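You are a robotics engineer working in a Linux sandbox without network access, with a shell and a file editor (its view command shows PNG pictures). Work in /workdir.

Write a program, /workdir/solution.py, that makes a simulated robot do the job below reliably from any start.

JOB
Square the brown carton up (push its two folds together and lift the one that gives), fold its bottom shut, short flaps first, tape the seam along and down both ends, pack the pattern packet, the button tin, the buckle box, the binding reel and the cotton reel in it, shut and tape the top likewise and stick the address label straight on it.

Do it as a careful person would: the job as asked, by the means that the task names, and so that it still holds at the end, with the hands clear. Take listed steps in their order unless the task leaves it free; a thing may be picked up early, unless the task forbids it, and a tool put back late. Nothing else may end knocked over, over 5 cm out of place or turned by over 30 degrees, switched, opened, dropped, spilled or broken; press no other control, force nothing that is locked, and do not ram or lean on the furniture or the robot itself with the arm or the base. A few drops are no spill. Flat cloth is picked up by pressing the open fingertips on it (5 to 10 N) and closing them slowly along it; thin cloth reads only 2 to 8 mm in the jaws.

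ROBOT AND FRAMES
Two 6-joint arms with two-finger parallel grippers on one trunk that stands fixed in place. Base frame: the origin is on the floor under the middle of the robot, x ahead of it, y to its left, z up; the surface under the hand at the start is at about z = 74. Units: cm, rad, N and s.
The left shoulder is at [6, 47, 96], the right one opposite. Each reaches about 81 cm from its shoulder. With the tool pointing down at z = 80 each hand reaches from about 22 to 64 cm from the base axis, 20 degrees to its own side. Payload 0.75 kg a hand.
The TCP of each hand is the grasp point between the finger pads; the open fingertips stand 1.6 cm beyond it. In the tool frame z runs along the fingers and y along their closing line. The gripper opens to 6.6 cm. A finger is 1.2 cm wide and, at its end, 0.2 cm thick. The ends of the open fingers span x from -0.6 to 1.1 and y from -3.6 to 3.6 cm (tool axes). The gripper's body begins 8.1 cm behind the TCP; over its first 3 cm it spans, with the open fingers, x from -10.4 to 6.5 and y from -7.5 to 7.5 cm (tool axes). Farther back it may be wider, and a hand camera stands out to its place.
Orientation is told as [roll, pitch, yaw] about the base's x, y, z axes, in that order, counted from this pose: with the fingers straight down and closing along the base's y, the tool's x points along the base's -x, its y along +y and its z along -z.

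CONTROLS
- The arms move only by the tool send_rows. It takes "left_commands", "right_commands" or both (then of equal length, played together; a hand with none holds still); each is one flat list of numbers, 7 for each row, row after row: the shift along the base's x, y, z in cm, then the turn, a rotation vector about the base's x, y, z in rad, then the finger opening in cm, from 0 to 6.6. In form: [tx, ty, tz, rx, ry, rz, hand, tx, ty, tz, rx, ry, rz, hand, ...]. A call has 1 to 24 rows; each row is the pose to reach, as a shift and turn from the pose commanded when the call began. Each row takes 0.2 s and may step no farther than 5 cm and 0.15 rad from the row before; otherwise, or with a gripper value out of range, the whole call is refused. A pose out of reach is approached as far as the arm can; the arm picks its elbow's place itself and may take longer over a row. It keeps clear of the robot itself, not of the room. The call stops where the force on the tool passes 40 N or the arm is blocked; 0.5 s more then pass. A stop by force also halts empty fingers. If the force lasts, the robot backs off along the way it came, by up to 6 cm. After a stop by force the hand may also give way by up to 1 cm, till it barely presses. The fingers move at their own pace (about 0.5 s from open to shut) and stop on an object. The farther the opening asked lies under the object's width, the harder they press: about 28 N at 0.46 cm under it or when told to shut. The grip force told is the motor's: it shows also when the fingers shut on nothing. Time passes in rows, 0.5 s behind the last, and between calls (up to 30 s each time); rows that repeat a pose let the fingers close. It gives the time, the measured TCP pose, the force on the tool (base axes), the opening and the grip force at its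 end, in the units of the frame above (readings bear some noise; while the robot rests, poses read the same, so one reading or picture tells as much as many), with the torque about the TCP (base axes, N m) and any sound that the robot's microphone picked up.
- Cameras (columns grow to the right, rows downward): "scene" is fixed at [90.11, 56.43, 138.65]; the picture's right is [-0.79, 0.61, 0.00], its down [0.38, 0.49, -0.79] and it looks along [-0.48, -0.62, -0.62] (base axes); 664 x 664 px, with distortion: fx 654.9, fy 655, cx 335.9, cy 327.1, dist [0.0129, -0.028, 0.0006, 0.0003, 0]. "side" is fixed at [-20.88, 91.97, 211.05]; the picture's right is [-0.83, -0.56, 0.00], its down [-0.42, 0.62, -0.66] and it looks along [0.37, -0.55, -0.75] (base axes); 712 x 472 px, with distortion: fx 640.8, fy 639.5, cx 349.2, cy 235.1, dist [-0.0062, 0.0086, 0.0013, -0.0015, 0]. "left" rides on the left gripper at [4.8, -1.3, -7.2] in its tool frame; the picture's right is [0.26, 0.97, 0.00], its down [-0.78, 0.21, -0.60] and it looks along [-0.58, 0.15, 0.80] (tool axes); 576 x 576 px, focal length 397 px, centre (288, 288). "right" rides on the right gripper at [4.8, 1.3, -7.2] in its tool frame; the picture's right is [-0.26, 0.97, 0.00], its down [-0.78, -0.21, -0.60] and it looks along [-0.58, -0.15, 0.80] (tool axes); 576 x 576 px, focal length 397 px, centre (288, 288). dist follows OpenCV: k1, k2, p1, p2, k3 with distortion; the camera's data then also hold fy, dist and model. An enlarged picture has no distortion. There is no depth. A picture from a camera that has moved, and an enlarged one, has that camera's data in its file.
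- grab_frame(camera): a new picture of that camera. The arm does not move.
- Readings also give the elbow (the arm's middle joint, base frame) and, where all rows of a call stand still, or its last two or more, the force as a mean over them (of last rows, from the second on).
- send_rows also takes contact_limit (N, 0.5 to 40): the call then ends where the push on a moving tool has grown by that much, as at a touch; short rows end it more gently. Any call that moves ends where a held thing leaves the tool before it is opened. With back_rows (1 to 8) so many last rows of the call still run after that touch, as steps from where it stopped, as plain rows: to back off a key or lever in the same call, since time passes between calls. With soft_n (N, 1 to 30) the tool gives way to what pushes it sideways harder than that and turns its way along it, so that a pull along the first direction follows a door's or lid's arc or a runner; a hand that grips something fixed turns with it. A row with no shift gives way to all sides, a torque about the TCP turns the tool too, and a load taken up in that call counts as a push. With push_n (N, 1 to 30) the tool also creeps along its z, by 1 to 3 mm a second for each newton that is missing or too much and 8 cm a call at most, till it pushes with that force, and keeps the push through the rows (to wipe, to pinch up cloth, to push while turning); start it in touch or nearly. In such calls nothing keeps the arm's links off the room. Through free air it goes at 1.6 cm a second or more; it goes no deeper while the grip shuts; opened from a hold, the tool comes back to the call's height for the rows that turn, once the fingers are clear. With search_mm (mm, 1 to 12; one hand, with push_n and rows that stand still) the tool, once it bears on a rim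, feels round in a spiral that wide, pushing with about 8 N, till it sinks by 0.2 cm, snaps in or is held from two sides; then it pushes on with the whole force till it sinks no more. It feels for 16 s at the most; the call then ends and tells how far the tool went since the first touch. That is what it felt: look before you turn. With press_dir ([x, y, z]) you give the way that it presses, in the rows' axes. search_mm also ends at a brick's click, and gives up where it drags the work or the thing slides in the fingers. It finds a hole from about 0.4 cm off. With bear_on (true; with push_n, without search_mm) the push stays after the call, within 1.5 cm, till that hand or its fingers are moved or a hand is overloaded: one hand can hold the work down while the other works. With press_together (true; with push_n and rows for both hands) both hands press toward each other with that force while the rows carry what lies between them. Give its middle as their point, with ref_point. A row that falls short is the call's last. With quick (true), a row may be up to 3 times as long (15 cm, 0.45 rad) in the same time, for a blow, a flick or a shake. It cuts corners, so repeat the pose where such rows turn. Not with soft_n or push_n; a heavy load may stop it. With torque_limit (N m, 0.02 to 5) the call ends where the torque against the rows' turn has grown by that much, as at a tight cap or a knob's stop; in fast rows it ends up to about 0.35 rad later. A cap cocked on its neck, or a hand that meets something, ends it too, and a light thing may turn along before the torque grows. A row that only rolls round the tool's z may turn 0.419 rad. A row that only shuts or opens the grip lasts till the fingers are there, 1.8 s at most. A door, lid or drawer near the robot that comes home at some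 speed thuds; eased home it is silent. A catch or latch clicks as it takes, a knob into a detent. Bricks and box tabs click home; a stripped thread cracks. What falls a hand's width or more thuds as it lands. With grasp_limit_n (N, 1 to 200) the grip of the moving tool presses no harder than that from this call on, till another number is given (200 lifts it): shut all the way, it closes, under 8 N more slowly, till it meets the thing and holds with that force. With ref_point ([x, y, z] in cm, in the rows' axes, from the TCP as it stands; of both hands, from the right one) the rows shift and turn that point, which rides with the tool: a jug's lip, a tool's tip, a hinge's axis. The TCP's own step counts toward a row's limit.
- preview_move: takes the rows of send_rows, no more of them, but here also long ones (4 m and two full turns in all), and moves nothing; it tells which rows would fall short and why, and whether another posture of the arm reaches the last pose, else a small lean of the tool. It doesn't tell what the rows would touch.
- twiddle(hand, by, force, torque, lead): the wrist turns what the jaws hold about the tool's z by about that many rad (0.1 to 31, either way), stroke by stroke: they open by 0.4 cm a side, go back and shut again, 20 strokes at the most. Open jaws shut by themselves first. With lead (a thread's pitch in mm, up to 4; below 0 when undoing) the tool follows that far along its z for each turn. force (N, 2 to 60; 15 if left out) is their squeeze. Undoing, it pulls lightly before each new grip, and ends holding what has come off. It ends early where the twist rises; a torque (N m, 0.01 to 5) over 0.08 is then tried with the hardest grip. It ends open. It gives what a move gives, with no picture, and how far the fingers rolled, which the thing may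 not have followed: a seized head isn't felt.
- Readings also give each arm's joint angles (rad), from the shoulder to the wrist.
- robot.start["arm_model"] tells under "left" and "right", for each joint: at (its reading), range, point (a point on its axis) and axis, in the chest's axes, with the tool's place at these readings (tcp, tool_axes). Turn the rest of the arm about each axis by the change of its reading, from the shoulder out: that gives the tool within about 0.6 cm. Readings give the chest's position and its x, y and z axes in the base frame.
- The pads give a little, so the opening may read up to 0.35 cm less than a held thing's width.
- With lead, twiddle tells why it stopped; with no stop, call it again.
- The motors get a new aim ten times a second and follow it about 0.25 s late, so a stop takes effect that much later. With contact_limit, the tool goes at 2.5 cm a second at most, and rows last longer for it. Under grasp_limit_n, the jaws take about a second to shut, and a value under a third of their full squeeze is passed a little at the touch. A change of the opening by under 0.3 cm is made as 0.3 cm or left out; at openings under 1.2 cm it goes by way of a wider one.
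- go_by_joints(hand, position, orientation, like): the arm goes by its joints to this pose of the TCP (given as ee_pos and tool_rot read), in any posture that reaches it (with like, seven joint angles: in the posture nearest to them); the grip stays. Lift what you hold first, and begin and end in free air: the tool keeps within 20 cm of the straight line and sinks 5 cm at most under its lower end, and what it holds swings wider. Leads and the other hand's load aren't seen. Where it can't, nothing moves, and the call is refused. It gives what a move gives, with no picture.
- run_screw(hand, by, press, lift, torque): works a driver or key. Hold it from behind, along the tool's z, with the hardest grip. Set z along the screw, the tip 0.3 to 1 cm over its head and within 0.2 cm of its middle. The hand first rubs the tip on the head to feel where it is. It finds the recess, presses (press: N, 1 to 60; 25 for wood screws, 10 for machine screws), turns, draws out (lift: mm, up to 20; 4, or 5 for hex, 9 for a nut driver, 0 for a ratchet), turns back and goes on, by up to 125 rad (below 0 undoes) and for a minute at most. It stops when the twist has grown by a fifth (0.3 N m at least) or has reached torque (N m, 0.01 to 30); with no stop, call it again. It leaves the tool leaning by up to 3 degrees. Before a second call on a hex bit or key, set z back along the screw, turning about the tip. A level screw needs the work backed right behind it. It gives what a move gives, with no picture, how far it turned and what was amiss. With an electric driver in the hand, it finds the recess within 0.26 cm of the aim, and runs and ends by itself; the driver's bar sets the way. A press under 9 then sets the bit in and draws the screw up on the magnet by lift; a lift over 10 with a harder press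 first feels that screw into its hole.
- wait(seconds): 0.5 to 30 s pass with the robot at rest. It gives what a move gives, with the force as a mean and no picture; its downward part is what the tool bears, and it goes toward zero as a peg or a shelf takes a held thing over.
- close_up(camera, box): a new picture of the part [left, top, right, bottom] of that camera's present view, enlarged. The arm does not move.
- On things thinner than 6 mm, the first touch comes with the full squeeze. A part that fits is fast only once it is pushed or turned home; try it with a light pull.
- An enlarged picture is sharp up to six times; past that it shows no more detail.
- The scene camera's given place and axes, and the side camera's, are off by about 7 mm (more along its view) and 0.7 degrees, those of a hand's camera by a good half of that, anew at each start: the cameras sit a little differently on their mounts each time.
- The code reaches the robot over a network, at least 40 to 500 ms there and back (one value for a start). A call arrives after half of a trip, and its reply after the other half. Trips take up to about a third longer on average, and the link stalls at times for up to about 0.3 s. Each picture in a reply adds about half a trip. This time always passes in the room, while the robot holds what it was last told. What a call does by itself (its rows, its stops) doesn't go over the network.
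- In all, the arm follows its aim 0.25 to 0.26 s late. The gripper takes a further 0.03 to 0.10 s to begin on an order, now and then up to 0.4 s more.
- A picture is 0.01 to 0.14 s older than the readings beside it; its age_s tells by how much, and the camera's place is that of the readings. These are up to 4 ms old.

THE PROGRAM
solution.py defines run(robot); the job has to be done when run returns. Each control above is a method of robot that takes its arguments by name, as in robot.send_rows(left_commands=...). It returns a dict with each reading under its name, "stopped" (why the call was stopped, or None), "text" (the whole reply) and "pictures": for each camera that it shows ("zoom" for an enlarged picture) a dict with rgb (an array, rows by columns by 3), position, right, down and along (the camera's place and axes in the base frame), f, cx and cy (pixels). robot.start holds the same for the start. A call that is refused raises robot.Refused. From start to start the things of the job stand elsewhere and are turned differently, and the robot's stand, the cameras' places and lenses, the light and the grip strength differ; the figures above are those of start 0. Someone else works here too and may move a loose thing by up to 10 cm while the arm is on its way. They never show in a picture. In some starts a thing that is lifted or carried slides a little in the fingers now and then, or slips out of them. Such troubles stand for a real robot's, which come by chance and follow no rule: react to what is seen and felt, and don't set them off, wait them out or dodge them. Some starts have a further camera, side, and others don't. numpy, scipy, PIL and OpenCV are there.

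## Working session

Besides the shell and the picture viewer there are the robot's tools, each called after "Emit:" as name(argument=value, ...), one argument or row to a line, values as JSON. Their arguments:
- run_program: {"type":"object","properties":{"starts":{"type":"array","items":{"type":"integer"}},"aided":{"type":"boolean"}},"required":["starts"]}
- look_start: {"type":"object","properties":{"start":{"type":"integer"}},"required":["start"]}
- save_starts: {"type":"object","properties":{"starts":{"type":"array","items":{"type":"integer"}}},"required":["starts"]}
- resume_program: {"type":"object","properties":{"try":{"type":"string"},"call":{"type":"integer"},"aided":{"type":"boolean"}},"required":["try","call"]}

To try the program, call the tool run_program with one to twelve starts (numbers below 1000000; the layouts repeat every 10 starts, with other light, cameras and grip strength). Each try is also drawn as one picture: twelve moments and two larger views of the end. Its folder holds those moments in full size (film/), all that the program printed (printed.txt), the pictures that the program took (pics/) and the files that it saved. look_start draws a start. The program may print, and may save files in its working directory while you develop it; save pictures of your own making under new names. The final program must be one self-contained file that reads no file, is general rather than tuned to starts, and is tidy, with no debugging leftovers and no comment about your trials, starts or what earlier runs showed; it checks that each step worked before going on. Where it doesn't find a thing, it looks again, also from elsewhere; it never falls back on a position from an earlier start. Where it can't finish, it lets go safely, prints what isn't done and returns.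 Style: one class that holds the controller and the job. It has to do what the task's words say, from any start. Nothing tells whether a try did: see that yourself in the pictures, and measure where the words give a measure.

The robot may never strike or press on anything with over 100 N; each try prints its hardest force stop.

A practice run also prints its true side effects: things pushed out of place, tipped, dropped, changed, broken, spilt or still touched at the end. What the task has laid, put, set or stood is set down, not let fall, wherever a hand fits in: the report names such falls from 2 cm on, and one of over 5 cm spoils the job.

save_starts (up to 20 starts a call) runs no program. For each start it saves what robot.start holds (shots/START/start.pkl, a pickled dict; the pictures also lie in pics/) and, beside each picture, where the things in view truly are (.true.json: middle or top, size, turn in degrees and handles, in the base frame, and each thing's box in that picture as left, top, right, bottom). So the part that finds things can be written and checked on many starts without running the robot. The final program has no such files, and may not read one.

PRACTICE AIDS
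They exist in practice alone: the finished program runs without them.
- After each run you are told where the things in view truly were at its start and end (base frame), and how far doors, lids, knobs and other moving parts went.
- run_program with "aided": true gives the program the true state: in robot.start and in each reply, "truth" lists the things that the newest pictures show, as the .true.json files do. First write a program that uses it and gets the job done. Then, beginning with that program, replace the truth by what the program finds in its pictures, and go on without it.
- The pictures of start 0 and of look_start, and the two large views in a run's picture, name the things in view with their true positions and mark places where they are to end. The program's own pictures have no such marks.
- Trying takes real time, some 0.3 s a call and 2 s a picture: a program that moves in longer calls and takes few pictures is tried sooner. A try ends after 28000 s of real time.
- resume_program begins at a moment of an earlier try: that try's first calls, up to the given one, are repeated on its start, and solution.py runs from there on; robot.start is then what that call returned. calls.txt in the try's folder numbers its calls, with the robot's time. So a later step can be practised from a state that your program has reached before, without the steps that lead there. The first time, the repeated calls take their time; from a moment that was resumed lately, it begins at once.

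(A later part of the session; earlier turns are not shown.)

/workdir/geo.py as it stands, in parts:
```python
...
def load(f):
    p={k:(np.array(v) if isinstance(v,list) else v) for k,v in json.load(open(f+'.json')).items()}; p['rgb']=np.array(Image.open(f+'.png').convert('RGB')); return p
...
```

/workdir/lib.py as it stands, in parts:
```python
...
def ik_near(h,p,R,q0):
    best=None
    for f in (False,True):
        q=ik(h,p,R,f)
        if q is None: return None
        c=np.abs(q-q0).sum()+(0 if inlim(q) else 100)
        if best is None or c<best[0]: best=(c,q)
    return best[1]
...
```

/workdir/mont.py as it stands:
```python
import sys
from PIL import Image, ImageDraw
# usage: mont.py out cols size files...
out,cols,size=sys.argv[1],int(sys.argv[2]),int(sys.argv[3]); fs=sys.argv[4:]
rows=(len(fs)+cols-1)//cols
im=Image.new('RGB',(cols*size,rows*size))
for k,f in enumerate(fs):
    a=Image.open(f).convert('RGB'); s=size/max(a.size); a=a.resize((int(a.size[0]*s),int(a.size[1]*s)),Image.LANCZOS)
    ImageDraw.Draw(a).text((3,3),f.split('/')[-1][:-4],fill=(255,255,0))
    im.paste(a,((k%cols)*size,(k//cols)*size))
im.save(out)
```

Emit:
run_program(
  starts=[9,19,29,13,33],
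  aided=true,
)

```text
start 9: the program crashed; ended at 21 s after 12 calls; force stops 0; side effects: tape gun is still touched; picture: runs/013_start9/film.png
truly, at the start (base frame, cm): brown carton middle [39.8, -5.5, 74.2], turned -107.0 degrees; pattern packet middle [45.8, 26.0, 75.9], turned 138.0 degrees; brown carton inside top [35.5, -4.3, 81.8], turned -107.0 degrees; button tin middle [55.5, 29.1, 76.1], turned 134.0 degrees; buckle box middle [49.3, 35.6, 76.0], turned 126.0 degrees; binding reel middle [61.7, 35.1, 76.0], turned 134.0 degrees; cotton reel middle [55.5, 41.6, 77.4], turned 134.0 degrees; address label middle [46.0, -55.2, 82.4], turned -91.0 degrees; goods board middle [53.6, 33.5, 74.4], turned 134.0 degrees; brown carton back bottom flap middle [27.0, -17.3, 75.1], turned to 0.0 degrees (shut 90.0, open 0.0); brown carton front bottom flap middle [31.3, -3.0, 74.2], turned to 0.0 degrees (shut 90.0, open 0.0); brown carton left bottom flap middle [32.7, 0.3, 74.8], turned to 0.0 degrees (shut 90.0, open 0.0); brown carton back wall middle [35.5, -19.9, 75.1], turned to 178.0 degrees (shut 90.0, open 0.0); brown carton left wall middle [40.8, -2.2, 74.8], turned to 2.0 degrees (shut 90.0, open 0.0); brown carton back top flap middle [44.0, -22.4, 75.1], turned to 0.0 degrees (shut 90.0, open 0.0); brown carton left top flap middle [48.9, -4.6, 74.8], turned to 0.0 degrees (shut 90.0, open 0.0)
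truly, at the end (base frame, cm): brown carton middle [39.8, -5.5, 74.2], turned -107.0 degrees; pattern packet middle [45.8, 26.0, 75.9], turned 138.0 degrees; brown carton inside top [35.5, -4.3, 81.8], turned -107.0 degrees; button tin middle [55.5, 29.1, 76.1], turned 134.0 degrees; buckle box middle [49.3, 35.6, 76.0], turned 126.0 degrees; binding reel middle [61.7, 35.1, 76.0], turned 134.0 degrees; cotton reel middle [55.5, 41.6, 77.4], turned 134.0 degrees; address label middle [46.0, -55.3, 82.4], turned -91.0 degrees; red tape gun middle [42.5, -43.3, 101.5], turned -3.0 degrees; label feeder middle [48.6, -55.3, 78.6], turned -91.0 degrees; packing tool board middle [43.6, -48.4, 74.4], turned -91.0 degrees; goods board middle [53.6, 33.5, 74.4], turned 134.0 degrees; brown carton back top flap middle [44.0, -22.4, 75.1], turned to 0.0 degrees (shut 90.0, open 0.0); brown carton back wall middle [35.5, -19.9, 75.1], turned to 178.0 degrees (shut 90.0, open 0.0); brown carton left bottom flap middle [32.7, 0.3, 74.8], turned to 0.0 degrees (shut 90.0, open 0.0); brown carton back bottom flap middle [27.0, -17.3, 75.1], turned to 0.0 degrees (shut 90.0, open 0.0)
truly, parts that move: brown carton back bottom flap turns from 90 (shut) to 0 (open) degrees: 0 at the start, 0 to 0 on the way, 0 at the end; brown carton front bottom flap turns from 90 (shut) to 0 (open) degrees: 0 at the start, 0 to 0 on the way, 0 at the end; brown carton left bottom flap turns from 90 (shut) to 0 (open) degrees: 0 at the start, 0 to 0 on the way, 0 at the end; brown carton back wall turns from 90 (shut) to 0 (open) degrees: 178 at the start, 178 to 178 on the way, 178 at the end; brown carton left wall turns from 90 (shut) to 0 (open) degrees: 2 at the start, 2 to 2 on the way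, 2 at the end; brown carton back top flap turns from 90 (shut) to 0 (open) degrees: 0 at the start, 0 to 0 on the way, 0 at the end; brown carton left top flap turns from 90 (shut) to 0 (open) degrees: 0 at the start, 0 to 0 on the way, 0 at the end; brown carton right top flap turns from 90 (shut) to 0 (open) degrees: -0 at the start, -0 to -0 on the way, -0 at the end
Traceback (most recent call last):
  File "solution.py", line 275, in run
    {13:lambda:opening(d,[124],8),33:lambda:opening(d,[144],8),9:lambda:gun(d,-12),19:lambda:gun(d,15),29:lambda:gun(d,45)}[S]()
    ~~~~~~~~~~~~~~~~~~~~~~~~~~~~~~~~~~~~~~~~~~~~~~~~~~~~~~~~~~~~~~~~~~~~~~~~~~~~~~~~~~~~~~~~~~~~~~~~~~~~~~~~~~~~~~~~~~~~~~~~~~^^
  File "solution.py", line 275, in <lambda>
    {13:lambda:opening(d,[124],8),33:lambda:opening(d,[144],8),9:lambda:gun(d,-12),19:lambda:gun(d,15),29:lambda:gun(d,45)}[S]()
                                                                        ~~~^^^^^^^
  File "solution.py", line 265, in gun
    d.movej({'right':(p+up*(8 if k==0 else 0),Rt,None)},0.6,flip=False)
    ~~~~~~~^^^^^^^^^^^^^^^^^^^^^^^^^^^^^^^^^^^^^^^^^^^^^^^^^^^^^^^^^^^^
  File "solution.py", line 206, in movej
    P=[fk(h,q0+(q1-q0)*a) for a in np.linspace(0,1,21)]
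                ~~^~~
TypeError: unsupported operand type(s) for -: 'NoneType' and 'float'

start 19: the program ran to its end; ended at 88 s after 40 calls; force stops 0; side effects: tape gun is still touched; picture: runs/013_start19/film.png
truly, at the start (base frame, cm): brown carton middle [39.8, -5.5, 74.2], turned -107.0 degrees; pattern packet middle [45.8, 25.9, 75.9], turned 138.0 degrees; brown carton inside top [35.5, -4.3, 81.8], turned -107.0 degrees; button tin middle [55.6, 29.1, 76.1], turned 134.0 degrees; buckle box middle [49.3, 35.6, 76.0], turned 126.0 degrees; binding reel middle [61.7, 35.1, 76.0], turned 134.0 degrees; cotton reel middle [55.5, 41.5, 77.4], turned 134.0 degrees; address label middle [46.0, -55.3, 82.4], turned -91.0 degrees; brown carton front bottom flap middle [31.3, -3.0, 74.2], turned to 0.0 degrees (shut 90.0, open 0.0); brown carton left bottom flap middle [32.7, 0.3, 74.8], turned to 0.0 degrees (shut 90.0, open 0.0); brown carton left wall middle [40.8, -2.2, 74.8], turned to 2.0 degrees (shut 90.0, open 0.0); brown carton back wall middle [35.5, -19.9, 75.1], turned to 178.0 degrees (shut 90.0, open 0.0); brown carton back bottom flap middle [27.0, -17.3, 75.1], turned to 0.0 degrees (shut 90.0, open 0.0); brown carton left top flap middle [48.9, -4.6, 74.8], turned to 0.0 degrees (shut 90.0, open 0.0); brown carton front top flap middle [48.3, -8.1, 74.2], turned to 0.0 degrees (shut 90.0, open 0.0); brown carton back top flap middle [44.0, -22.5, 75.1], turned to 0.0 degrees (shut 90.0, open 0.0)
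truly, at the end (base frame, cm): brown carton middle [39.8, -5.5, 74.2], turned -107.0 degrees; pattern packet middle [45.8, 25.9, 75.9], turned 138.0 degrees; brown carton inside top [35.5, -4.3, 81.8], turned -107.0 degrees; button tin middle [55.6, 29.1, 76.1], turned 134.0 degrees; buckle box middle [49.3, 35.6, 76.0], turned 126.0 degrees; binding reel middle [61.7, 35.1, 76.0], turned 134.0 degrees; cotton reel middle [55.5, 41.5, 77.4], turned 134.0 degrees; address label middle [46.0, -55.3, 82.4], turned -91.0 degrees; red tape gun middle [42.5, -17.9, 94.5], turned -50.0 degrees; brown carton back wall middle [35.5, -19.9, 75.1], turned to 178.0 degrees (shut 90.0, open 0.0); brown carton back top flap middle [44.0, -22.5, 75.1], turned to 0.4 degrees (shut 90.0, open 0.0); brown carton back bottom flap middle [27.0, -17.4, 75.1], turned to 0.4 degrees (shut 90.0, open 0.0); brown carton front top flap middle [48.3, -8.1, 74.2], turned to 0.1 degrees (shut 90.0, open 0.0); brown carton left wall middle [40.8, -2.2, 74.8], turned to 2.0 degrees (shut 90.0, open 0.0); brown carton left top flap middle [48.9, -4.6, 74.8], turned to 0.2 degrees (shut 90.0, open 0.0); goods board middle [53.6, 33.4, 74.4], turned 134.0 degrees
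truly, parts that move: brown carton front bottom flap turns from 90 (shut) to 0 (open) degrees: 0 at the start, 0 to 0.1 on the way, 0.1 at the end; brown carton left bottom flap turns from 90 (shut) to 0 (open) degrees: 0 at the start, 0 to 0.4 on the way, 0.2 at the end; brown carton left wall turns from 90 (shut) to 0 (open) degrees: 2 at the start, 2 to 2 on the way, 2 at the end; brown carton back wall turns from 90 (shut) to 0 (open) degrees: 178 at the start, 178 to 178 on the way, 178 at the end; brown carton back bottom flap turns from 90 (shut) to 0 (open) degrees: 0 at the start, 0 to 0.5 on the way, 0.4 at the end; brown carton left top flap turns from 90 (shut) to 0 (open) degrees: 0 at the start, 0 to 0.4 on the way, 0.2 at the end; brown carton front top flap turns from 90 (shut) to 0 (open) degrees: 0 at the start, 0 to 0.1 on the way, 0.1 at the end; brown carton back top flap turns from 90 (shut) to 0 (open) degrees: 0 at the start, 0 to 0.4 on the way, 0.4 at the end

start 29: the program ran to its end; ended at 95 s after 42 calls; force stops 0; side effects: tape gun is still touched; picture: runs/013_start29/film.png
truly, at the start (base frame, cm): brown carton middle [39.8, -5.5, 74.2], turned -107.0 degrees; pattern packet middle [45.8, 25.9, 75.9], turned 138.0 degrees; brown carton inside top [35.5, -4.3, 81.8], turned -107.0 degrees; button tin middle [55.6, 29.1, 76.1], turned 134.0 degrees; buckle box middle [49.3, 35.6, 76.0], turned 126.0 degrees; binding reel middle [61.7, 35.1, 76.0], turned 134.0 degrees; cotton reel middle [55.5, 41.5, 77.4], turned 134.0 degrees; address label middle [46.0, -55.3, 82.4], turned -91.0 degrees; brown carton left bottom flap middle [32.7, 0.3, 74.8], turned to 0.0 degrees (shut 90.0, open 0.0);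 brown carton left wall middle [40.8, -2.2, 74.8], turned to 2.0 degrees (shut 90.0, open 0.0); brown carton front bottom flap middle [31.3, -3.0, 74.2], turned to 0.0 degrees (shut 90.0, open 0.0); brown carton back bottom flap middle [27.0, -17.3, 75.1], turned to 0.0 degrees (shut 90.0, open 0.0); brown carton back wall middle [35.5, -19.9, 75.1], turned to 178.0 degrees (shut 90.0, open 0.0); brown carton left top flap middle [48.9, -4.6, 74.8], turned to 0.0 degrees (shut 90.0, open 0.0); brown carton front top flap middle [48.3, -8.1, 74.2], turned to 0.0 degrees (shut 90.0, open 0.0); brown carton back top flap middle [44.0, -22.5, 75.1], turned to 0.0 degrees (shut 90.0, open 0.0)
truly, at the end (base frame, cm): brown carton middle [39.8, -5.5, 74.2], turned -107.0 degrees; pattern packet middle [45.8, 25.9, 75.9], turned 138.0 degrees; brown carton inside top [35.5, -4.3, 81.8], turned -107.0 degrees; button tin middle [55.6, 29.1, 76.1], turned 134.0 degrees; buckle box middle [49.3, 35.6, 76.0], turned 126.0 degrees; binding reel middle [61.7, 35.1, 76.0], turned 134.0 degrees; cotton reel middle [55.5, 41.5, 77.4], turned 134.0 degrees; address label middle [46.0, -55.3, 82.4], turned -91.0 degrees; red tape gun middle [35.9, -16.9, 93.6], turned -24.0 degrees; brown carton back wall middle [35.5, -19.9, 75.1], turned to 178.0 degrees (shut 90.0, open 0.0); brown carton back bottom flap middle [27.0, -17.3, 75.1], turned to 0.4 degrees (shut 90.0, open 0.0); brown carton front bottom flap middle [31.3, -3.0, 74.2], turned to 0.1 degrees (shut 90.0, open 0.0); brown carton back top flap middle [44.0, -22.5, 75.1], turned to 0.4 degrees (shut 90.0, open 0.0); brown carton left bottom flap middle [32.7, 0.3, 74.8], turned to 0.0 degrees (shut 90.0, open 0.0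); brown carton left wall middle [40.8, -2.2, 74.8], turned to 2.0 degrees (shut 90.0, open 0.0); brown carton front top flap middle [48.3, -8.1, 74.2], turned to 0.1 degrees (shut 90.0, open 0.0)
truly, parts that move: brown carton left bottom flap turns from 90 (shut) to 0 (open) degrees: 0 at the start, 0 to 0 on the way, 0 at the end; brown carton left wall turns from 90 (shut) to 0 (open) degrees: 2 at the start, 2 to 2 on the way, 2 at the end; brown carton front bottom flap turns from 90 (shut) to 0 (open) degrees: 0 at the start, 0 to 0.1 on the way, 0.1 at the end; brown carton back bottom flap turns from 90 (shut) to 0 (open) degrees: 0 at the start, 0 to 0.4 on the way, 0.4 at the end; brown carton back wall turns from 90 (shut) to 0 (open) degrees: 178 at the start, 178 to 178 on the way, 178 at the end; brown carton left top flap turns from 90 (shut) to 0 (open) degrees: 0 at the start, 0 to 0.4 on the way, 0.3 at the end; brown carton front top flap turns from 90 (shut) to 0 (open) degrees: 0 at the start, 0 to 0.1 on the way, 0.1 at the end; brown carton back top flap turns from 90 (shut) to 0 (open) degrees: 0 at the start, 0 to 0.4 on the way, 0.4 at the end

start 13: the program ran to its end; ended at 36 s after 23 calls; force stops 0; side effects: packing board was pushed out of place; picture: runs/013_start13/film.png
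truly, at the start (base frame, cm): brown carton middle [43.0, 3.5, 74.2], turned -90.0 degrees; pattern packet middle [67.8, 29.9, 75.9], turned -129.0 degrees; brown carton inside top [38.5, 3.5, 81.8], turned -90.0 degrees; button tin middle [64.1, 39.5, 76.1], turned -133.0 degrees; buckle box middle [58.0, 32.9, 76.0], turned -141.0 degrees; binding reel middle [57.9, 45.4, 76.0], turned -133.0 degrees; cotton reel middle [51.7, 38.8, 77.4], turned -133.0 degrees; address label middle [47.5, -45.8, 82.4], turned -90.0 degrees; brown carton back bottom flap middle [34.1, -11.5, 75.1], turned to 0.0 degrees (shut 90.0, open 0.0); brown carton back wall middle [43.0, -11.5, 75.1], turned to 178.0 degrees (shut 90.0, open 0.0); brown carton front bottom flap middle [34.1, 3.5, 74.2], turned to 0.0 degrees (shut 90.0, open 0.0); brown carton left bottom flap middle [34.5, 7.0, 74.8], turned to 0.0 degrees (shut 90.0, open 0.0); brown carton left wall middle [43.0, 7.0, 74.8], turned to 2.0 degrees (shut 90.0, open 0.0); brown carton back top flap middle [51.9, -11.5, 75.1], turned to 0.0 degrees (shut 90.0, open 0.0); brown carton front top flap middle [51.9, 3.5, 74.2], turned to 0.0 degrees (shut 90.0, open 0.0); brown carton left top flap middle [51.5, 7.0, 74.8], turned to 0.0 degrees (shut 90.0, open 0.0)
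truly, at the end (base frame, cm): brown carton middle [44.1, -4.6, 74.2], turned -89.0 degrees; pattern packet middle [67.8, 29.9, 75.9], turned -129.0 degrees; button tin middle [64.1, 39.5, 76.1], turned -133.0 degrees; buckle box middle [58.0, 32.9, 76.0], turned -141.0 degrees; binding reel middle [57.9, 45.4, 76.0], turned -133.0 degrees; cotton reel middle [51.7, 38.8, 77.4], turned -133.0 degrees; address label middle [48.3, -50.8, 82.4], turned -89.0 degrees; brown carton back wall middle [44.4, -19.6, 75.1], turned to 178.0 degrees (shut 90.0, open 0.0); brown carton back bottom flap middle [35.5, -19.8, 75.1], turned to 0.0 degrees (shut 90.0, open 0.0); brown carton back top flap middle [53.3, -19.4, 75.1], turned to 0.0 degrees (shut 90.0, open 0.0); red tape gun middle [45.3, -38.6, 77.8], turned 5.0 degrees; brown carton front bottom flap middle [35.2, -4.8, 74.2], turned to 0.0 degrees (shut 90.0, open 0.0); brown carton front top flap middle [53.0, -4.4, 74.2], turned to 0.2 degrees (shut 90.0, open 0.0); brown carton left wall middle [44.0, -1.1, 74.8], turned to 2.0 degrees (shut 90.0, open 0.0); packing tool board middle [45.7, -44.1, 74.4], turned -89.0 degrees; brown carton left bottom flap middle [35.5, -1.3, 74.8], turned to 0.0 degrees (shut 90.0, open 0.0)
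truly, parts that move: brown carton back bottom flap turns from 90 (shut) to 0 (open) degrees: 0 at the start, 0 to 0 on the way, 0 at the end; brown carton back wall turns from 90 (shut) to 0 (open) degrees: 178 at the start, 177.9 to 178 on the way, 178 at the end; brown carton front bottom flap turns from 90 (shut) to 0 (open) degrees: 0 at the start, 0 to 0 on the way, 0 at the end; brown carton left bottom flap turns from 90 (shut) to 0 (open) degrees: 0 at the start, 0 to 0 on the way, 0 at the end; brown carton left wall turns from 90 (shut) to 0 (open) degrees: 2 at the start, 2 to 2 on the way, 2 at the end; brown carton back top flap turns from 90 (shut) to 0 (open) degrees: 0 at the start, 0 to 0 on the way, 0 at the end; brown carton front top flap turns from 90 (shut) to 0 (open) degrees: 0 at the start, 0 to 0.2 on the way, 0.2 at the end; brown carton left top flap turns from 90 (shut) to 0 (open) degrees: 0 at the start, 0 to 0 on the way, 0 at the end

start 33: the program crashed; ended at 28 s after 17 calls; force stops 1, the hardest at 40 N; side effects: none; picture: runs/013_start33/film.png
truly, at the start (base frame, cm): brown carton middle [43.0, 3.5, 74.2], turned -90.0 degrees; pattern packet middle [67.8, 29.9, 75.9], turned -129.0 degrees; brown carton inside top [38.5, 3.5, 81.8], turned -90.0 degrees; button tin middle [64.1, 39.5, 76.1], turned -133.0 degrees; buckle box middle [58.0, 32.9, 76.0], turned -141.0 degrees; binding reel middle [57.8, 45.4, 76.0], turned -133.0 degrees; cotton reel middle [51.7, 38.8, 77.4], turned -133.0 degrees; address label middle [47.5, -45.8, 82.4], turned -90.0 degrees; brown carton back bottom flap middle [34.1, -11.5, 75.1], turned to 0.0 degrees (shut 90.0, open 0.0); brown carton back wall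 middle [43.0, -11.5, 75.1], turned to 178.0 degrees (shut 90.0, open 0.0); brown carton front bottom flap middle [34.1, 3.5, 74.2], turned to 0.0 degrees (shut 90.0, open 0.0); brown carton left bottom flap middle [34.5, 7.0, 74.8], turned to 0.0 degrees (shut 90.0, open 0.0); brown carton left wall middle [43.0, 7.0, 74.8], turned to 2.0 degrees (shut 90.0, open 0.0); brown carton back top flap middle [51.9, -11.5, 75.1], turned to 0.0 degrees (shut 90.0, open 0.0); brown carton front top flap middle [51.9, 3.5, 74.2], turned to 0.0 degrees (shut 90.0, open 0.0); brown carton left top flap middle [51.5, 7.0, 74.8], turned to 0.0 degrees (shut 90.0, open 0.0)
truly, at the end (base frame, cm): brown carton middle [44.5, 1.1, 74.2], turned -87.0 degrees; pattern packet middle [67.8, 29.9, 75.9], turned -129.0 degrees; brown carton inside top [40.1, 0.9, 81.8], turned -87.0 degrees; button tin middle [64.1, 39.5, 76.1], turned -133.0 degrees; buckle box middle [58.0, 32.9, 76.0], turned -141.0 degrees; binding reel middle [57.8, 45.4, 76.0], turned -133.0 degrees; cotton reel middle [51.7, 38.8, 77.4], turned -133.0 degrees; address label middle [47.5, -45.8, 82.4], turned -90.0 degrees; brown carton back wall middle [45.4, -13.7, 76.8], turned to 171.6 degrees (shut 90.0, open 0.0); brown carton back bottom flap middle [36.5, -14.2, 76.8], turned to 0.0 degrees (shut 90.0, open 0.0); brown carton back top flap middle [54.2, -13.2, 76.8], turned to 0.0 degrees (shut 90.0, open 0.0); red tape gun middle [44.9, -33.7, 77.8], turned 8.0 degrees; packing tool board middle [45.0, -39.0, 74.4], turned -90.0 degrees; goods board middle [59.9, 37.3, 74.4], turned -133.0 degrees; brown carton front bottom flap middle [35.7, 0.6, 74.2], turned to 0.1 degrees (shut 90.0, open 0.0);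 brown carton front top flap middle [53.4, 1.6, 74.2], turned to 0.4 degrees (shut 90.0, open 0.0)
truly, parts that move: brown carton back bottom flap turns from 90 (shut) to 0 (open) degrees: 0 at the start, 0 to 0 on the way, 0 at the end; brown carton back wall turns from 90 (shut) to 0 (open) degrees: 178 at the start, 156.5 to 178 on the way, 171.6 at the end; brown carton front bottom flap turns from 90 (shut) to 0 (open) degrees: 0 at the start, 0 to 0.1 on the way, 0.1 at the end; brown carton left bottom flap turns from 90 (shut) to 0 (open) degrees: 0 at the start, 0 to 0 on the way, 0 at the end; brown carton left wall turns from 90 (shut) to 0 (open) degrees: 2 at the start, 2 to 23.5 on the way, 8.5 at the end; brown carton back top flap turns from 90 (shut) to 0 (open) degrees: 0 at the start, 0 to 0 on the way, 0 at the end; brown carton front top flap turns from 90 (shut) to 0 (open) degrees: 0 at the start, 0 to 0.4 on the way, 0.4 at the end; brown carton left top flap turns from 90 (shut) to 0 (open) degrees: 0 at the start, 0 to 0 on the way, 0 at the end
Traceback (most recent call last):
  File "solution.py", line 275, in run
    {13:lambda:opening(d,[124],8),33:lambda:opening(d,[144],8),9:lambda:gun(d,-12),19:lambda:gun(d,15),29:lambda:gun(d,45)}[S]()
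    ~~~~~~~~~~~~~~~~~~~~~~~~~~~~~~~~~~~~~~~~~~~~~~~~~~~~~~~~~~~~~~~~~~~~~~~~~~~~~~~~~~~~~~~~~~~~~~~~~~~~~~~~~~~~~~~~~~~~~~~~~~^^
  File "solution.py", line 275, in <lambda>
    {13:lambda:opening(d,[124],8),33:lambda:opening(d,[144],8),9:lambda:gun(d,-12),19:lambda:gun(d,15),29:lambda:gun(d,45)}[S]()
                                            ~~~~~~~^^^^^^^^^^^
  File "solution.py", line 245, in opening
    arc([(th,0,0.6) for th in range(84,tm+1,4)],False); d.shot(C+up*7,25)
    ~~~^^^^^^^^^^^^^^^^^^^^^^^^^^^^^^^^^^^^^^^^^^^^^^^
  File "solution.py", line 237, in arc
    P=[poses(*x) for x in L]; d.play({'left':[p[0] for p in P],'right':[p[1] for p in P]} if both else {'right':[p[1] for p in P]})
                              ~~~~~~^^^^^^^^^^^^^^^^^^^^^^^^^^^^^^^^^^^^^^^^^^^^^^^^^^^^^^^^^^^^^^^^^^^^^^^^^^^^^^^^^^^^^^^^^^^^^^^
  File "solution.py", line 134, in play
    r=_play(s,paths,**kw)
  File "solution.py", line 45, in play
    s.last=s.r.send_rows(**args,**kw)
           ~~~~~~~~~~~~~^^^^^^^^^^^^^
Refused: row 1 steps farther than a row can; nothing moved
```

```bash
cd /workdir; head -9 runs/013_start13/log.txt | cut -c1-150; head -20 runs/013_start33/log.txt | cut -c1-150; cut -c1-150 runs/013_start19/log.txt | grep -v "shot\|^\[";  grep "^down\|^roll\|^up" runs/013_start29/log.txt | cut -c1-150; python3 mont.py v/m.png 4 400 $(ls runs/013_start19/pics/*zoom.png) $(ls runs/013_start29/pics/*zoom.png)
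```

```text
start 13
touch l t 9 p [42.73 16.72 75.63] e [0. 0. 0.] F [2 0 3] g 6.59  the force on the tool changed
touch r t 10 p [ 42.78 -21.24  77.7 ] e [0. 0. 0.] F [-2  0 -2] g 6.59  the force on the tool changed
seek l t 12 p [42.99 14.68 75.71] e [0.26 0.46 0.08] F [-6  8  3] g 6.59 
 r t 12 p [ 43.05 -19.22  78.23] e [ 0.27 -0.48  0.53] F [-6 -4  2] g 6.59 
th=2.0 B[f0 b0 l0] T[b0 l0] C=[43.1, 2.3, 74.2] yaw -89.0 tilt 0
span [-0.06 36.45 -1.49]
   shot 0 th=2.0 B[f0 b0 l0] T[b0 l0] C=[43.1, 2.3, 74.2] yaw -89.0 tilt 0
2 l t 13 p [42.14 12.92 75.63] e [ 0.84  1.85 -1.19] F [ 9 -2 -5] g 6.59 
start 33
touch l t 12 p [42.91 16.71 75.61] e [0. 0. 0.] F [0 0 2] g 6.58  the force on the tool changed
touch r t 13 p [ 42.57 -21.28  77.54] e [0. 0. 0.] F [-2 -1 -1] g 6.58  the force on the tool changed
seek l t 15 p [43.24 15.65 75.72] e [0.33 1.44 0.11] F [-10  13   6] g 6.61 
 r t 15 p [ 43.35 -20.07  77.94] e [ 0.78 -1.29  0.4 ] F [-7 -9  4] g 6.61 
th=2.0 B[b0 l0] T[f0 b0 l0] C=[43.2, 3.3, 74.2] yaw -89.0 tilt 0
span [-0.11 38.27 -1.19]
   shot 0 th=2.0 B[b0 l0] T[f0 b0 l0] C=[43.2, 3.3, 74.2] yaw -89.0 tilt 0
2 l t 17 p [43.28 15.66 75.68] e [ 1.68  3.63 -1.1 ] F [8 8 0] g 6.61 
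2 r t 17 p [ 43.6  -20.08  77.98] e [ 1.72 -3.1  -0.61] F [  2 -14  -2] g 6.61 
th=2.0 B[b0 l0] T[f0 b0 l0] C=[43.4, 3.3, 74.2] yaw -89.0 tilt 0
16 l t 19 p [42.98 15.38 75.69] e [ 1.31  3.79 -1.33] F [-4 17 -2] g 6.61 
16 r t 19 p [ 43.17 -20.21  80.35] e [ 1.45 -3.36 -1.29] F [  2 -15  -5] g 6.61 
th=2.0 B[b0 l0] T[f0 b0 l0] C=[43.0, 3.0, 74.9] yaw -89.0 tilt 4
46 l t 22 p [43.88 14.44 75.57] e [ 1.03  2.71 -0.66] F [4 9 7] g 6.61 
46 r t 22 p [ 44.36 -20.33  85.52] e [ 1.54 -3.01 -0.97] F [  0 -12  -2] g 6.61 
th=2.1 B[f0 b0 l0] T[f0 b0 l0] C=[44.0, 2.2, 76.4] yaw -89.0 tilt 12
80 l t 24 p [43.87 13.78 75.47] e [0. 0. 0.] F [-3  1  3] g 6.61  the force on the tool passed 
80 r t 24 p [ 45.41 -19.95  87.53] e [0. 0. 0.] F [3 1 2] g 6.61  the force on the tool passed 
th=23.5 B[f0 b0 l0] T[f0 b0 l0] C=[44.5, 1.2, 74.6] yaw -87.0 tilt 2
start 19
{'name': 'red tape gun', 'centre': [43.4, -42.2, 77.8], 'size': [30.7, 12.5, 5.8], 'yaw': 9.0, 'tilt': 0, 'foot_top_z': [74.9, 80.7], 'handles': [[34.
 r t 15 p [ 38.97 -44.69  77.85] e [-0.52  0.03  0.78] F [-3  0  5] g 6.61 
{'centre': [43.7, -43.9, 77.9], 'yaw': -2.0, 'tilt': 1, 'foot_top_z': [74.8, 80.9], 'handles': [[34.3, -45.2, 77.8]]}
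lift r t 21 p [ 38.52 -44.58 102.8 ] e [-0.5   0.03 -1.  ] F [ 2  1 -9] g 2.18 
{'centre': [42.6, -43.2, 101.9], 'yaw': -3.0, 'tilt': 7, 'foot_top_z': [97.0, 106.8], 'handles': [[33.2, -44.5, 102.8]]}
down r t 37 p [47.24 -3.82 94.55] e [0.39 0.34 2.43] F [ 2  0 11] g 2.18 
{'centre': [49.8, -5.0, 91.0], 'yaw': -36.0, 'tilt': 87, 'foot_top_z': [74.7, 107.3], 'handles': [[46.9, -3.5, 99.9]]}
roll r t 41 p [41.19 -1.76 94.6 ] e [1.03 0.35 2.48] F [ 5  3 11] g 2.18 
{'centre': [43.9, -3.1, 91.0], 'yaw': -35.0, 'tilt': 87, 'foot_top_z': [74.7, 107.3], 'handles': [[40.9, -1.5, 99.9]]} []
roll r t 44 p [34.32  0.4  94.64] e [0.86 0.47 2.52] F [ 5  5 11] g 2.18 
{'centre': [37.2, -1.0, 91.0], 'yaw': -35.0, 'tilt': 87, 'foot_top_z': [74.6, 107.3], 'handles': [[34.1, 0.6, 99.9]]} []
up r t 47 p [33.35 -0.38 97.67] e [-0.11 -0.31 -1.95] F [ 1  2 -9] g 2.18 
down r t 57 p [45.45 -9.74 94.7 ] e [0.76 0.63 3.86] F [ 1 -1 20] g 2.18 
{'centre': [48.2, -10.9, 91.2], 'yaw': -34.0, 'tilt': 87, 'foot_top_z': [74.8, 107.7], 'handles': [[45.0, -9.2, 100.0]]}
roll r t 61 p [39.68 -7.92 94.68] e [1.68 0.4  3.84] F [ 7  2 18] g 2.20 
{'centre': [42.7, -9.3, 91.4], 'yaw': -28.0, 'tilt': 88, 'foot_top_z': [74.8, 107.9], 'handles': [[38.8, -7.4, 99.9]]} []
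roll r t 65 p [32.73 -5.48 94.72] e [1.43 0.8  3.88] F [ 6  5 19] g 2.20 
{'centre': [35.9, -7.0, 91.4], 'yaw': -29.0, 'tilt': 88, 'foot_top_z': [74.8, 107.9], 'handles': [[32.1, -5.2, 99.9]]} []
up r t 68 p [31.22 -6.84 98.19] e [-0.08 -0.56 -1.65] F [ 1  1 -9] g 2.18 
down r t 76 p [ 27.95 -12.04  94.83] e [0.37 0.74 2.44] F [-1  0 17] g 2.18 
{'centre': [30.9, -13.5, 91.3], 'yaw': -27.0, 'tilt': 89, 'foot_top_z': [74.9, 107.7], 'handles': [[27.6, -11.9, 100.1]]}
roll r t 81 p [ 34.04 -13.92  94.56] e [-0.23  0.91  2.17] F [-4 -4 16] g 2.27 
{'centre': [36.4, -15.0, 91.0], 'yaw': -31.0, 'tilt': 89, 'foot_top_z': [75.1, 106.9], 'handles': [[34.1, -13.9, 100.1]]} []
roll r t 84 p [ 40.7  -15.97  94.46] e [-0.27  0.9   2.07] F [-5 -1 15] g 2.27 
{'centre': [43.1, -16.9, 91.0], 'yaw': -32.0, 'tilt': 89, 'foot_top_z': [75.1, 106.8], 'handles': [[40.8, -15.8, 100.1]]} []
up r t 87 p [ 40.2  -16.89  98.04] e [-0.77 -0.02 -1.85] F [ 0  2 -9] g 2.23 
down r t 42 p [38.05 -0.65 91.19] e [0.05 0.5  1.89] F [0 1 8] g 2.21 
roll r t 46 p [32.09  0.9  90.42] e [0.78 0.   1.12] F [3 2 3] g 2.30 
roll r t 50 p [25.38  2.67 90.46] e [ 0.77 -0.27  1.16] F [ 1 -5  5] g 2.33 
up r t 53 p [24.87  2.52 95.16] e [ 0.26 -0.42 -1.64] F [  0   1 -10] g 2.16 
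down r t 63 p [36.19 -7.22 90.17] e [0.17 0.6  2.3 ] F [ 0  2 12] g 2.35 
roll r t 68 p [30.02 -5.38 89.9 ] e [0.69 0.39 2.03] F [3 0 8] g 2.47 
roll r t 71 p [23.5  -3.73 89.45] e [ 0.87 -0.    1.58] F [ 2 -5  8] g 2.59 
up r t 75 p [22.55 -4.15 95.55] e [-0.08 -0.42 -1.32] F [ 0  1 -9] g 2.16 
down r t 83 p [18.48 -9.33 90.91] e [0.06 0.51 1.28] F [ 0 -1 10] g 2.28 
roll r t 88 p [ 24.86 -11.14  90.77] e [-0.25  0.75  1.14] F [-2  3  7] g 2.28 
roll r t 91 p [ 31.51 -13.45  90.69] e [-0.3   0.48  1.06] F [-2 -1  7] g 2.30 
up r t 94 p [ 31.35 -14.2   95.8 ] e [-0.46 -0.27 -1.33] F [ 0  1 -9] g 2.16 
```

View /workdir/v/m.png

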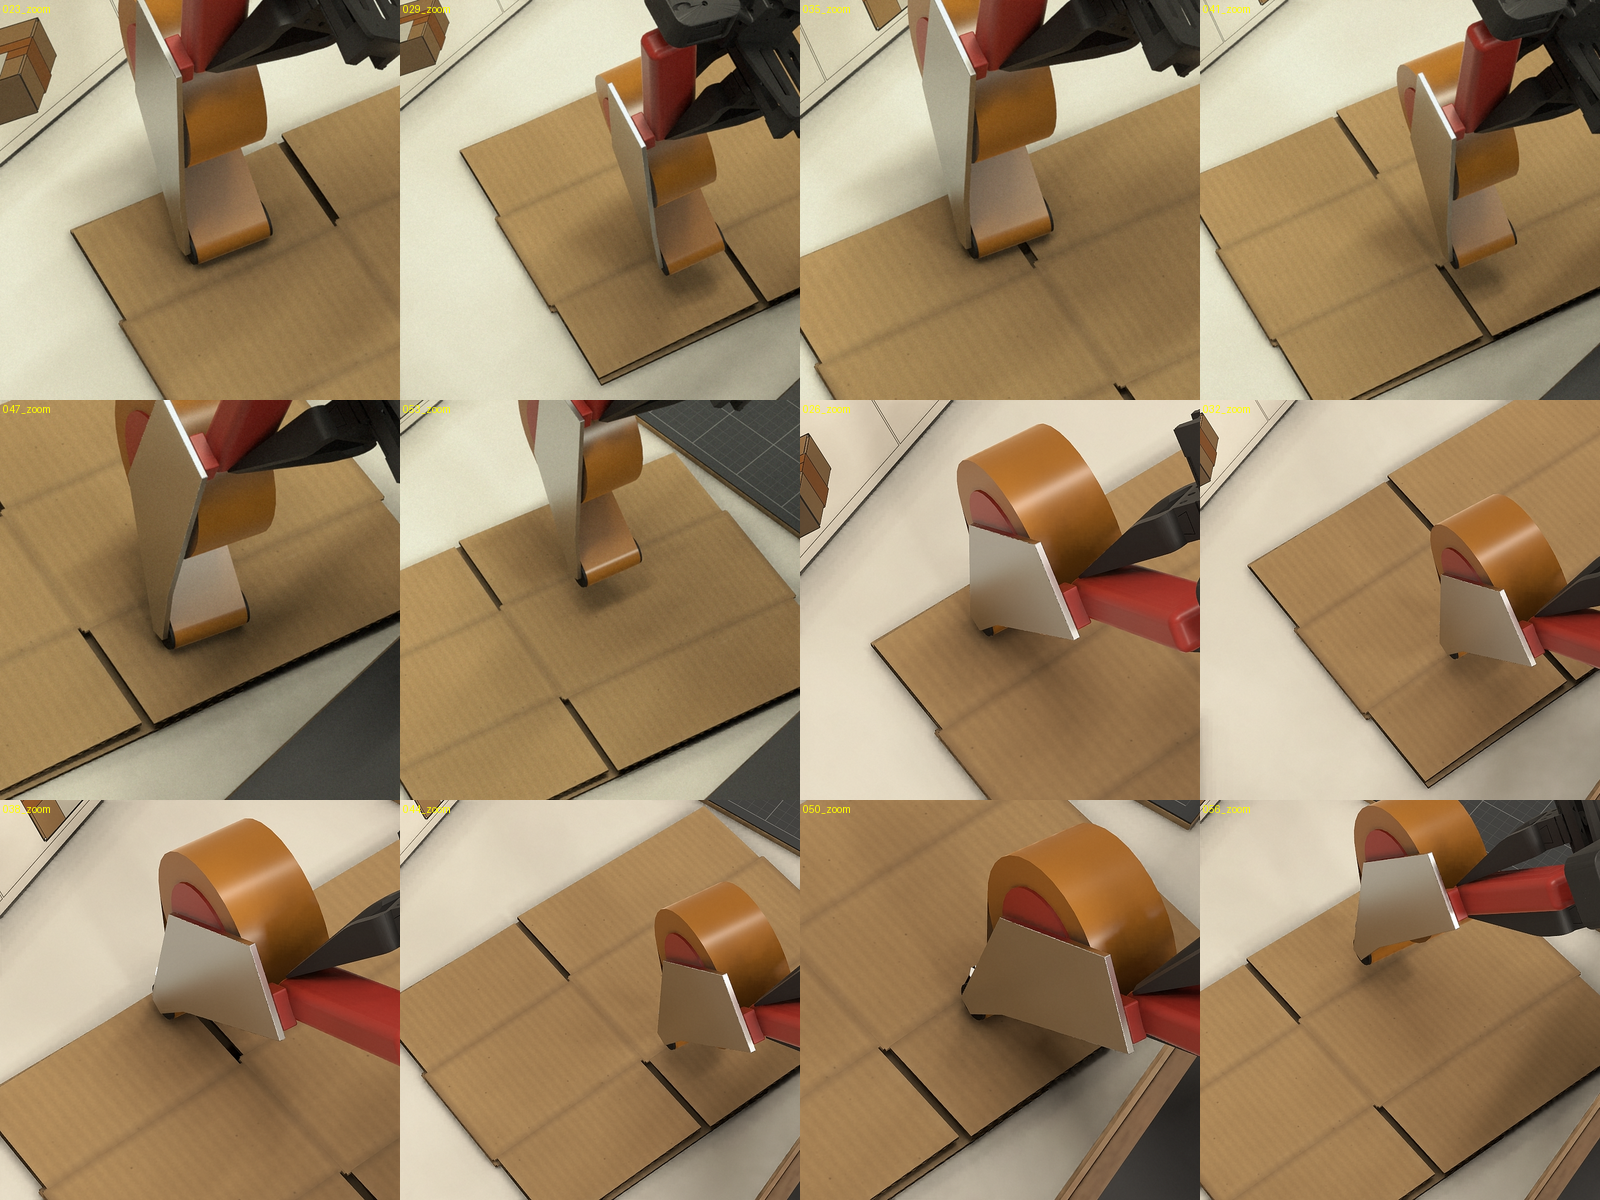

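```bash
cd /workdir && head -5 runs/013_start29/calls.txt | cut -c1-200; ls -l --time-style=full-iso runs/013_start29 runs/013_start33 | awk '{print $7,$9}' | head -24; cat > fit2.py <<'E'
import glob,pickle
from lib import *
X={'left':[],'right':[]}
for f in sorted(glob.glob('runs/01[013]_start*/rec.pkl')):
    R=pickle.load(open(f,'rb')); prev=None; sync={'left':True,'right':True}
    for r,c in R:
        for h in X:
            q=np.array(r[h+'_joint angles']); q=np.r_[q[:2],q[3:]]
            qc=ik_near(h,*c[h],q)
            if prev is not None and qc is not None and sync[h] and r[h+'_finger_gap']>3:
                X[h].append((f,q,qc,q-prev[h]))
            if r['stopped']: sync[h]=False
        prev={h:np.r_[r[h+'_joint angles'][:2],r[h+'_joint angles'][3:]] for h in X}
for h in X:
    for f,q,qc,dq in X[h]:
        if np.abs(dq).max()>0.05 and np.abs(q-qc).max()<0.1: print(h[0],f[5:16],q,'err',np.round((q-qc)*1000).astype(int),'dir',np.sign(np.round(dq,2)).astype(int))
E
python3 fit2.py | head -50
```

```text
1 2.8 s send_rows
2 3.2 s grab_frame
3 9.1 s send_rows
4 11.1 s send_rows
5 12.8 s send_rows
 
 
00:00:00.000000000 calls.txt
00:13:29.775599279 film
00:00:00.000000000 film.png
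00:12:56.039597666 log.txt
00:12:56.029141577 pics
00:09:25.975648173 printed.txt
00:12:53.368546153 rec.pkl
00:09:25.448564138 solution.py
 
 
 
00:00:00.000000000 calls.txt
00:10:48.919591589 film
00:00:00.000000000 film.png
00:10:25.227570626 log.txt
00:10:20.461792254 pics
00:10:25.736387964 printed.txt
00:10:25.227570626 rec.pkl
00:09:24.678065040 solution.py
l 010_start13 [ 0.48  0.62  1.81  0.85  0.65 -1.77] err [-5 -1  3  5 25 -6] dir [ 0  1  1  1 -1 -1]
l 010_start3/ [ 0.62  0.73  1.44  0.35  0.66 -1.15] err [ -4  -7  19  25  24 -19] dir [ 1  1 -1  1 -1 -1]
l 010_start3/ [ 0.62  0.79  1.43  0.38  0.61 -1.19] err [ 1  2 -1 -4 -1  2] dir [ 0  1 -1  1 -1 -1]
l 011_start13 [ 0.61  0.61  1.68 -0.03  0.86  2.18] err [ 15  -3  -2 -26  16  17] dir [ 0  1  1  0 -1  1]
l 011_start23 [ 0.65  0.62  1.64  0.39  0.55 -1.19] err [-13  -9  15  30  24 -45] dir [ 1  1 -1  1 -1  1]
l 011_start23 [ 0.65  0.69  1.63  0.43  0.5  -1.24] err [ 1  2 -2 -3  1  0] dir [ 0  1 -1  1 -1 -1]
l 011_start3/ [ 0.65  0.63  1.64  0.38  0.56 -1.19] err [ -9  -2   8  24  34 -36] dir [ 1  1 -1  1 -1  1]
l 011_start3/ [ 0.65  0.69  1.63  0.42  0.51 -1.22] err [ 0  1 -1 -1  0 -1] dir [ 0  1 -1  1 -1 -1]
l 011_start33 [0.58 0.62 1.65 0.01 0.9  2.15] err [ -9   9 -28   5  51 -20] dir [ 0  1  1  0 -1  0]
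l 013_start13 [ 0.69  0.7   1.51 -0.02  0.95  2.27] err [  6   1  -4 -21  21  12] dir [ 0  1  1  0 -1  1]
l 013_start33 [0.69 0.71 1.49 0.   0.98 2.24] err [ -3   9 -25   2  48 -16] dir [ 0  1  1  0 -1  0]
r 010_start13 [ 0.45  0.54  1.83  0.37  0.72 -1.41] err [ -7 -11 -12  14  48 -15] dir [ 0  1  1  1 -1 -1]
r 010_start3/ [0.29 0.26 2.08 0.01 0.79 0.17] err [-18 -28   7  30  11 -34] dir [ 0  1  1 -1 -1  1]
r 010_start3/ [ 0.3   0.38  2.09 -0.    0.67  0.18] err [-17 -34  11  32  11 -43] dir [ 0  1  1  0 -1  1]
r 011_start13 [ 0.56  0.53  1.74 -0.03  0.87  2.15] err [ 15 -19   6 -30  16  26] dir [ 0  1  1  0 -1  1]
r 011_start13 [ 0.56  0.58  1.75 -0.02  0.82  2.15] err [ 22 -17  12 -43  15  49] dir [ 0  1  0  1 -1  0]
r 011_start23 [ 0.31  0.19  2.04 -0.01  0.89 -2.95] err [ 20 -13 -30 -27  70  37] dir [ 0  1  1  1 -1 -1]
r 011_start23 [ 0.3   0.25  2.05 -0.    0.85 -2.96] err [ 18 -10 -26 -30  65  38] dir [-1  1  0  1 -1 -1]
r 011_start23 [ 0.3   0.38  2.08  0.    0.68 -2.96] err [ 20 -20 -19 -36  63  46] dir [ 0  1  1  0 -1  0]
r 011_start3/ [ 0.42  0.35  2.6  -2.75  0.59 -0.12] err [ 16 -65   0  99 -97 -81] dir [ 0  1  0 -1  1  1]
r 011_start33 [ 0.54  0.54  1.72  0.03  0.9  -1.05] err [ -7 -10 -21  30  52 -31] dir [ 0  1  1  0 -1 -1]
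r 011_start33 [ 0.54  0.58  1.74  0.01  0.83 -1.03] err [-14 -12 -16  41  51 -45] dir [ 0  1  1 -1 -1  1]
r 013_start13 [0.47 0.49 1.84 0.51 0.7  0.1 ] err [ -2 -23  17  17  -2 -14] dir [ 0  1  1  1 -1 -1]
r 013_start19 [ 0.12  0.34  2.7  -3.01  0.68 -0.02] err [ 28 -64   8  67 -88 -46] dir [ 0  1  0 -1  1  1]
r 013_start29 [ 0.11  0.33  2.7  -3.03  0.67 -0.02] err [ 19 -74   3  58 -96 -42] dir [-1  1  0 -1  1  1]
r 013_start33 [0.47 0.49 1.83 0.51 0.71 0.1 ] err [ -4 -24  10  15  12 -14] dir [ 0  1  1  1 -1 -1]
r 013_start9/ [ 0.12  0.35  2.7  -3.01  0.7  -0.02] err [ 36 -53  11  77 -67 -46] dir [ 0  1  1 -1  1  1]
```

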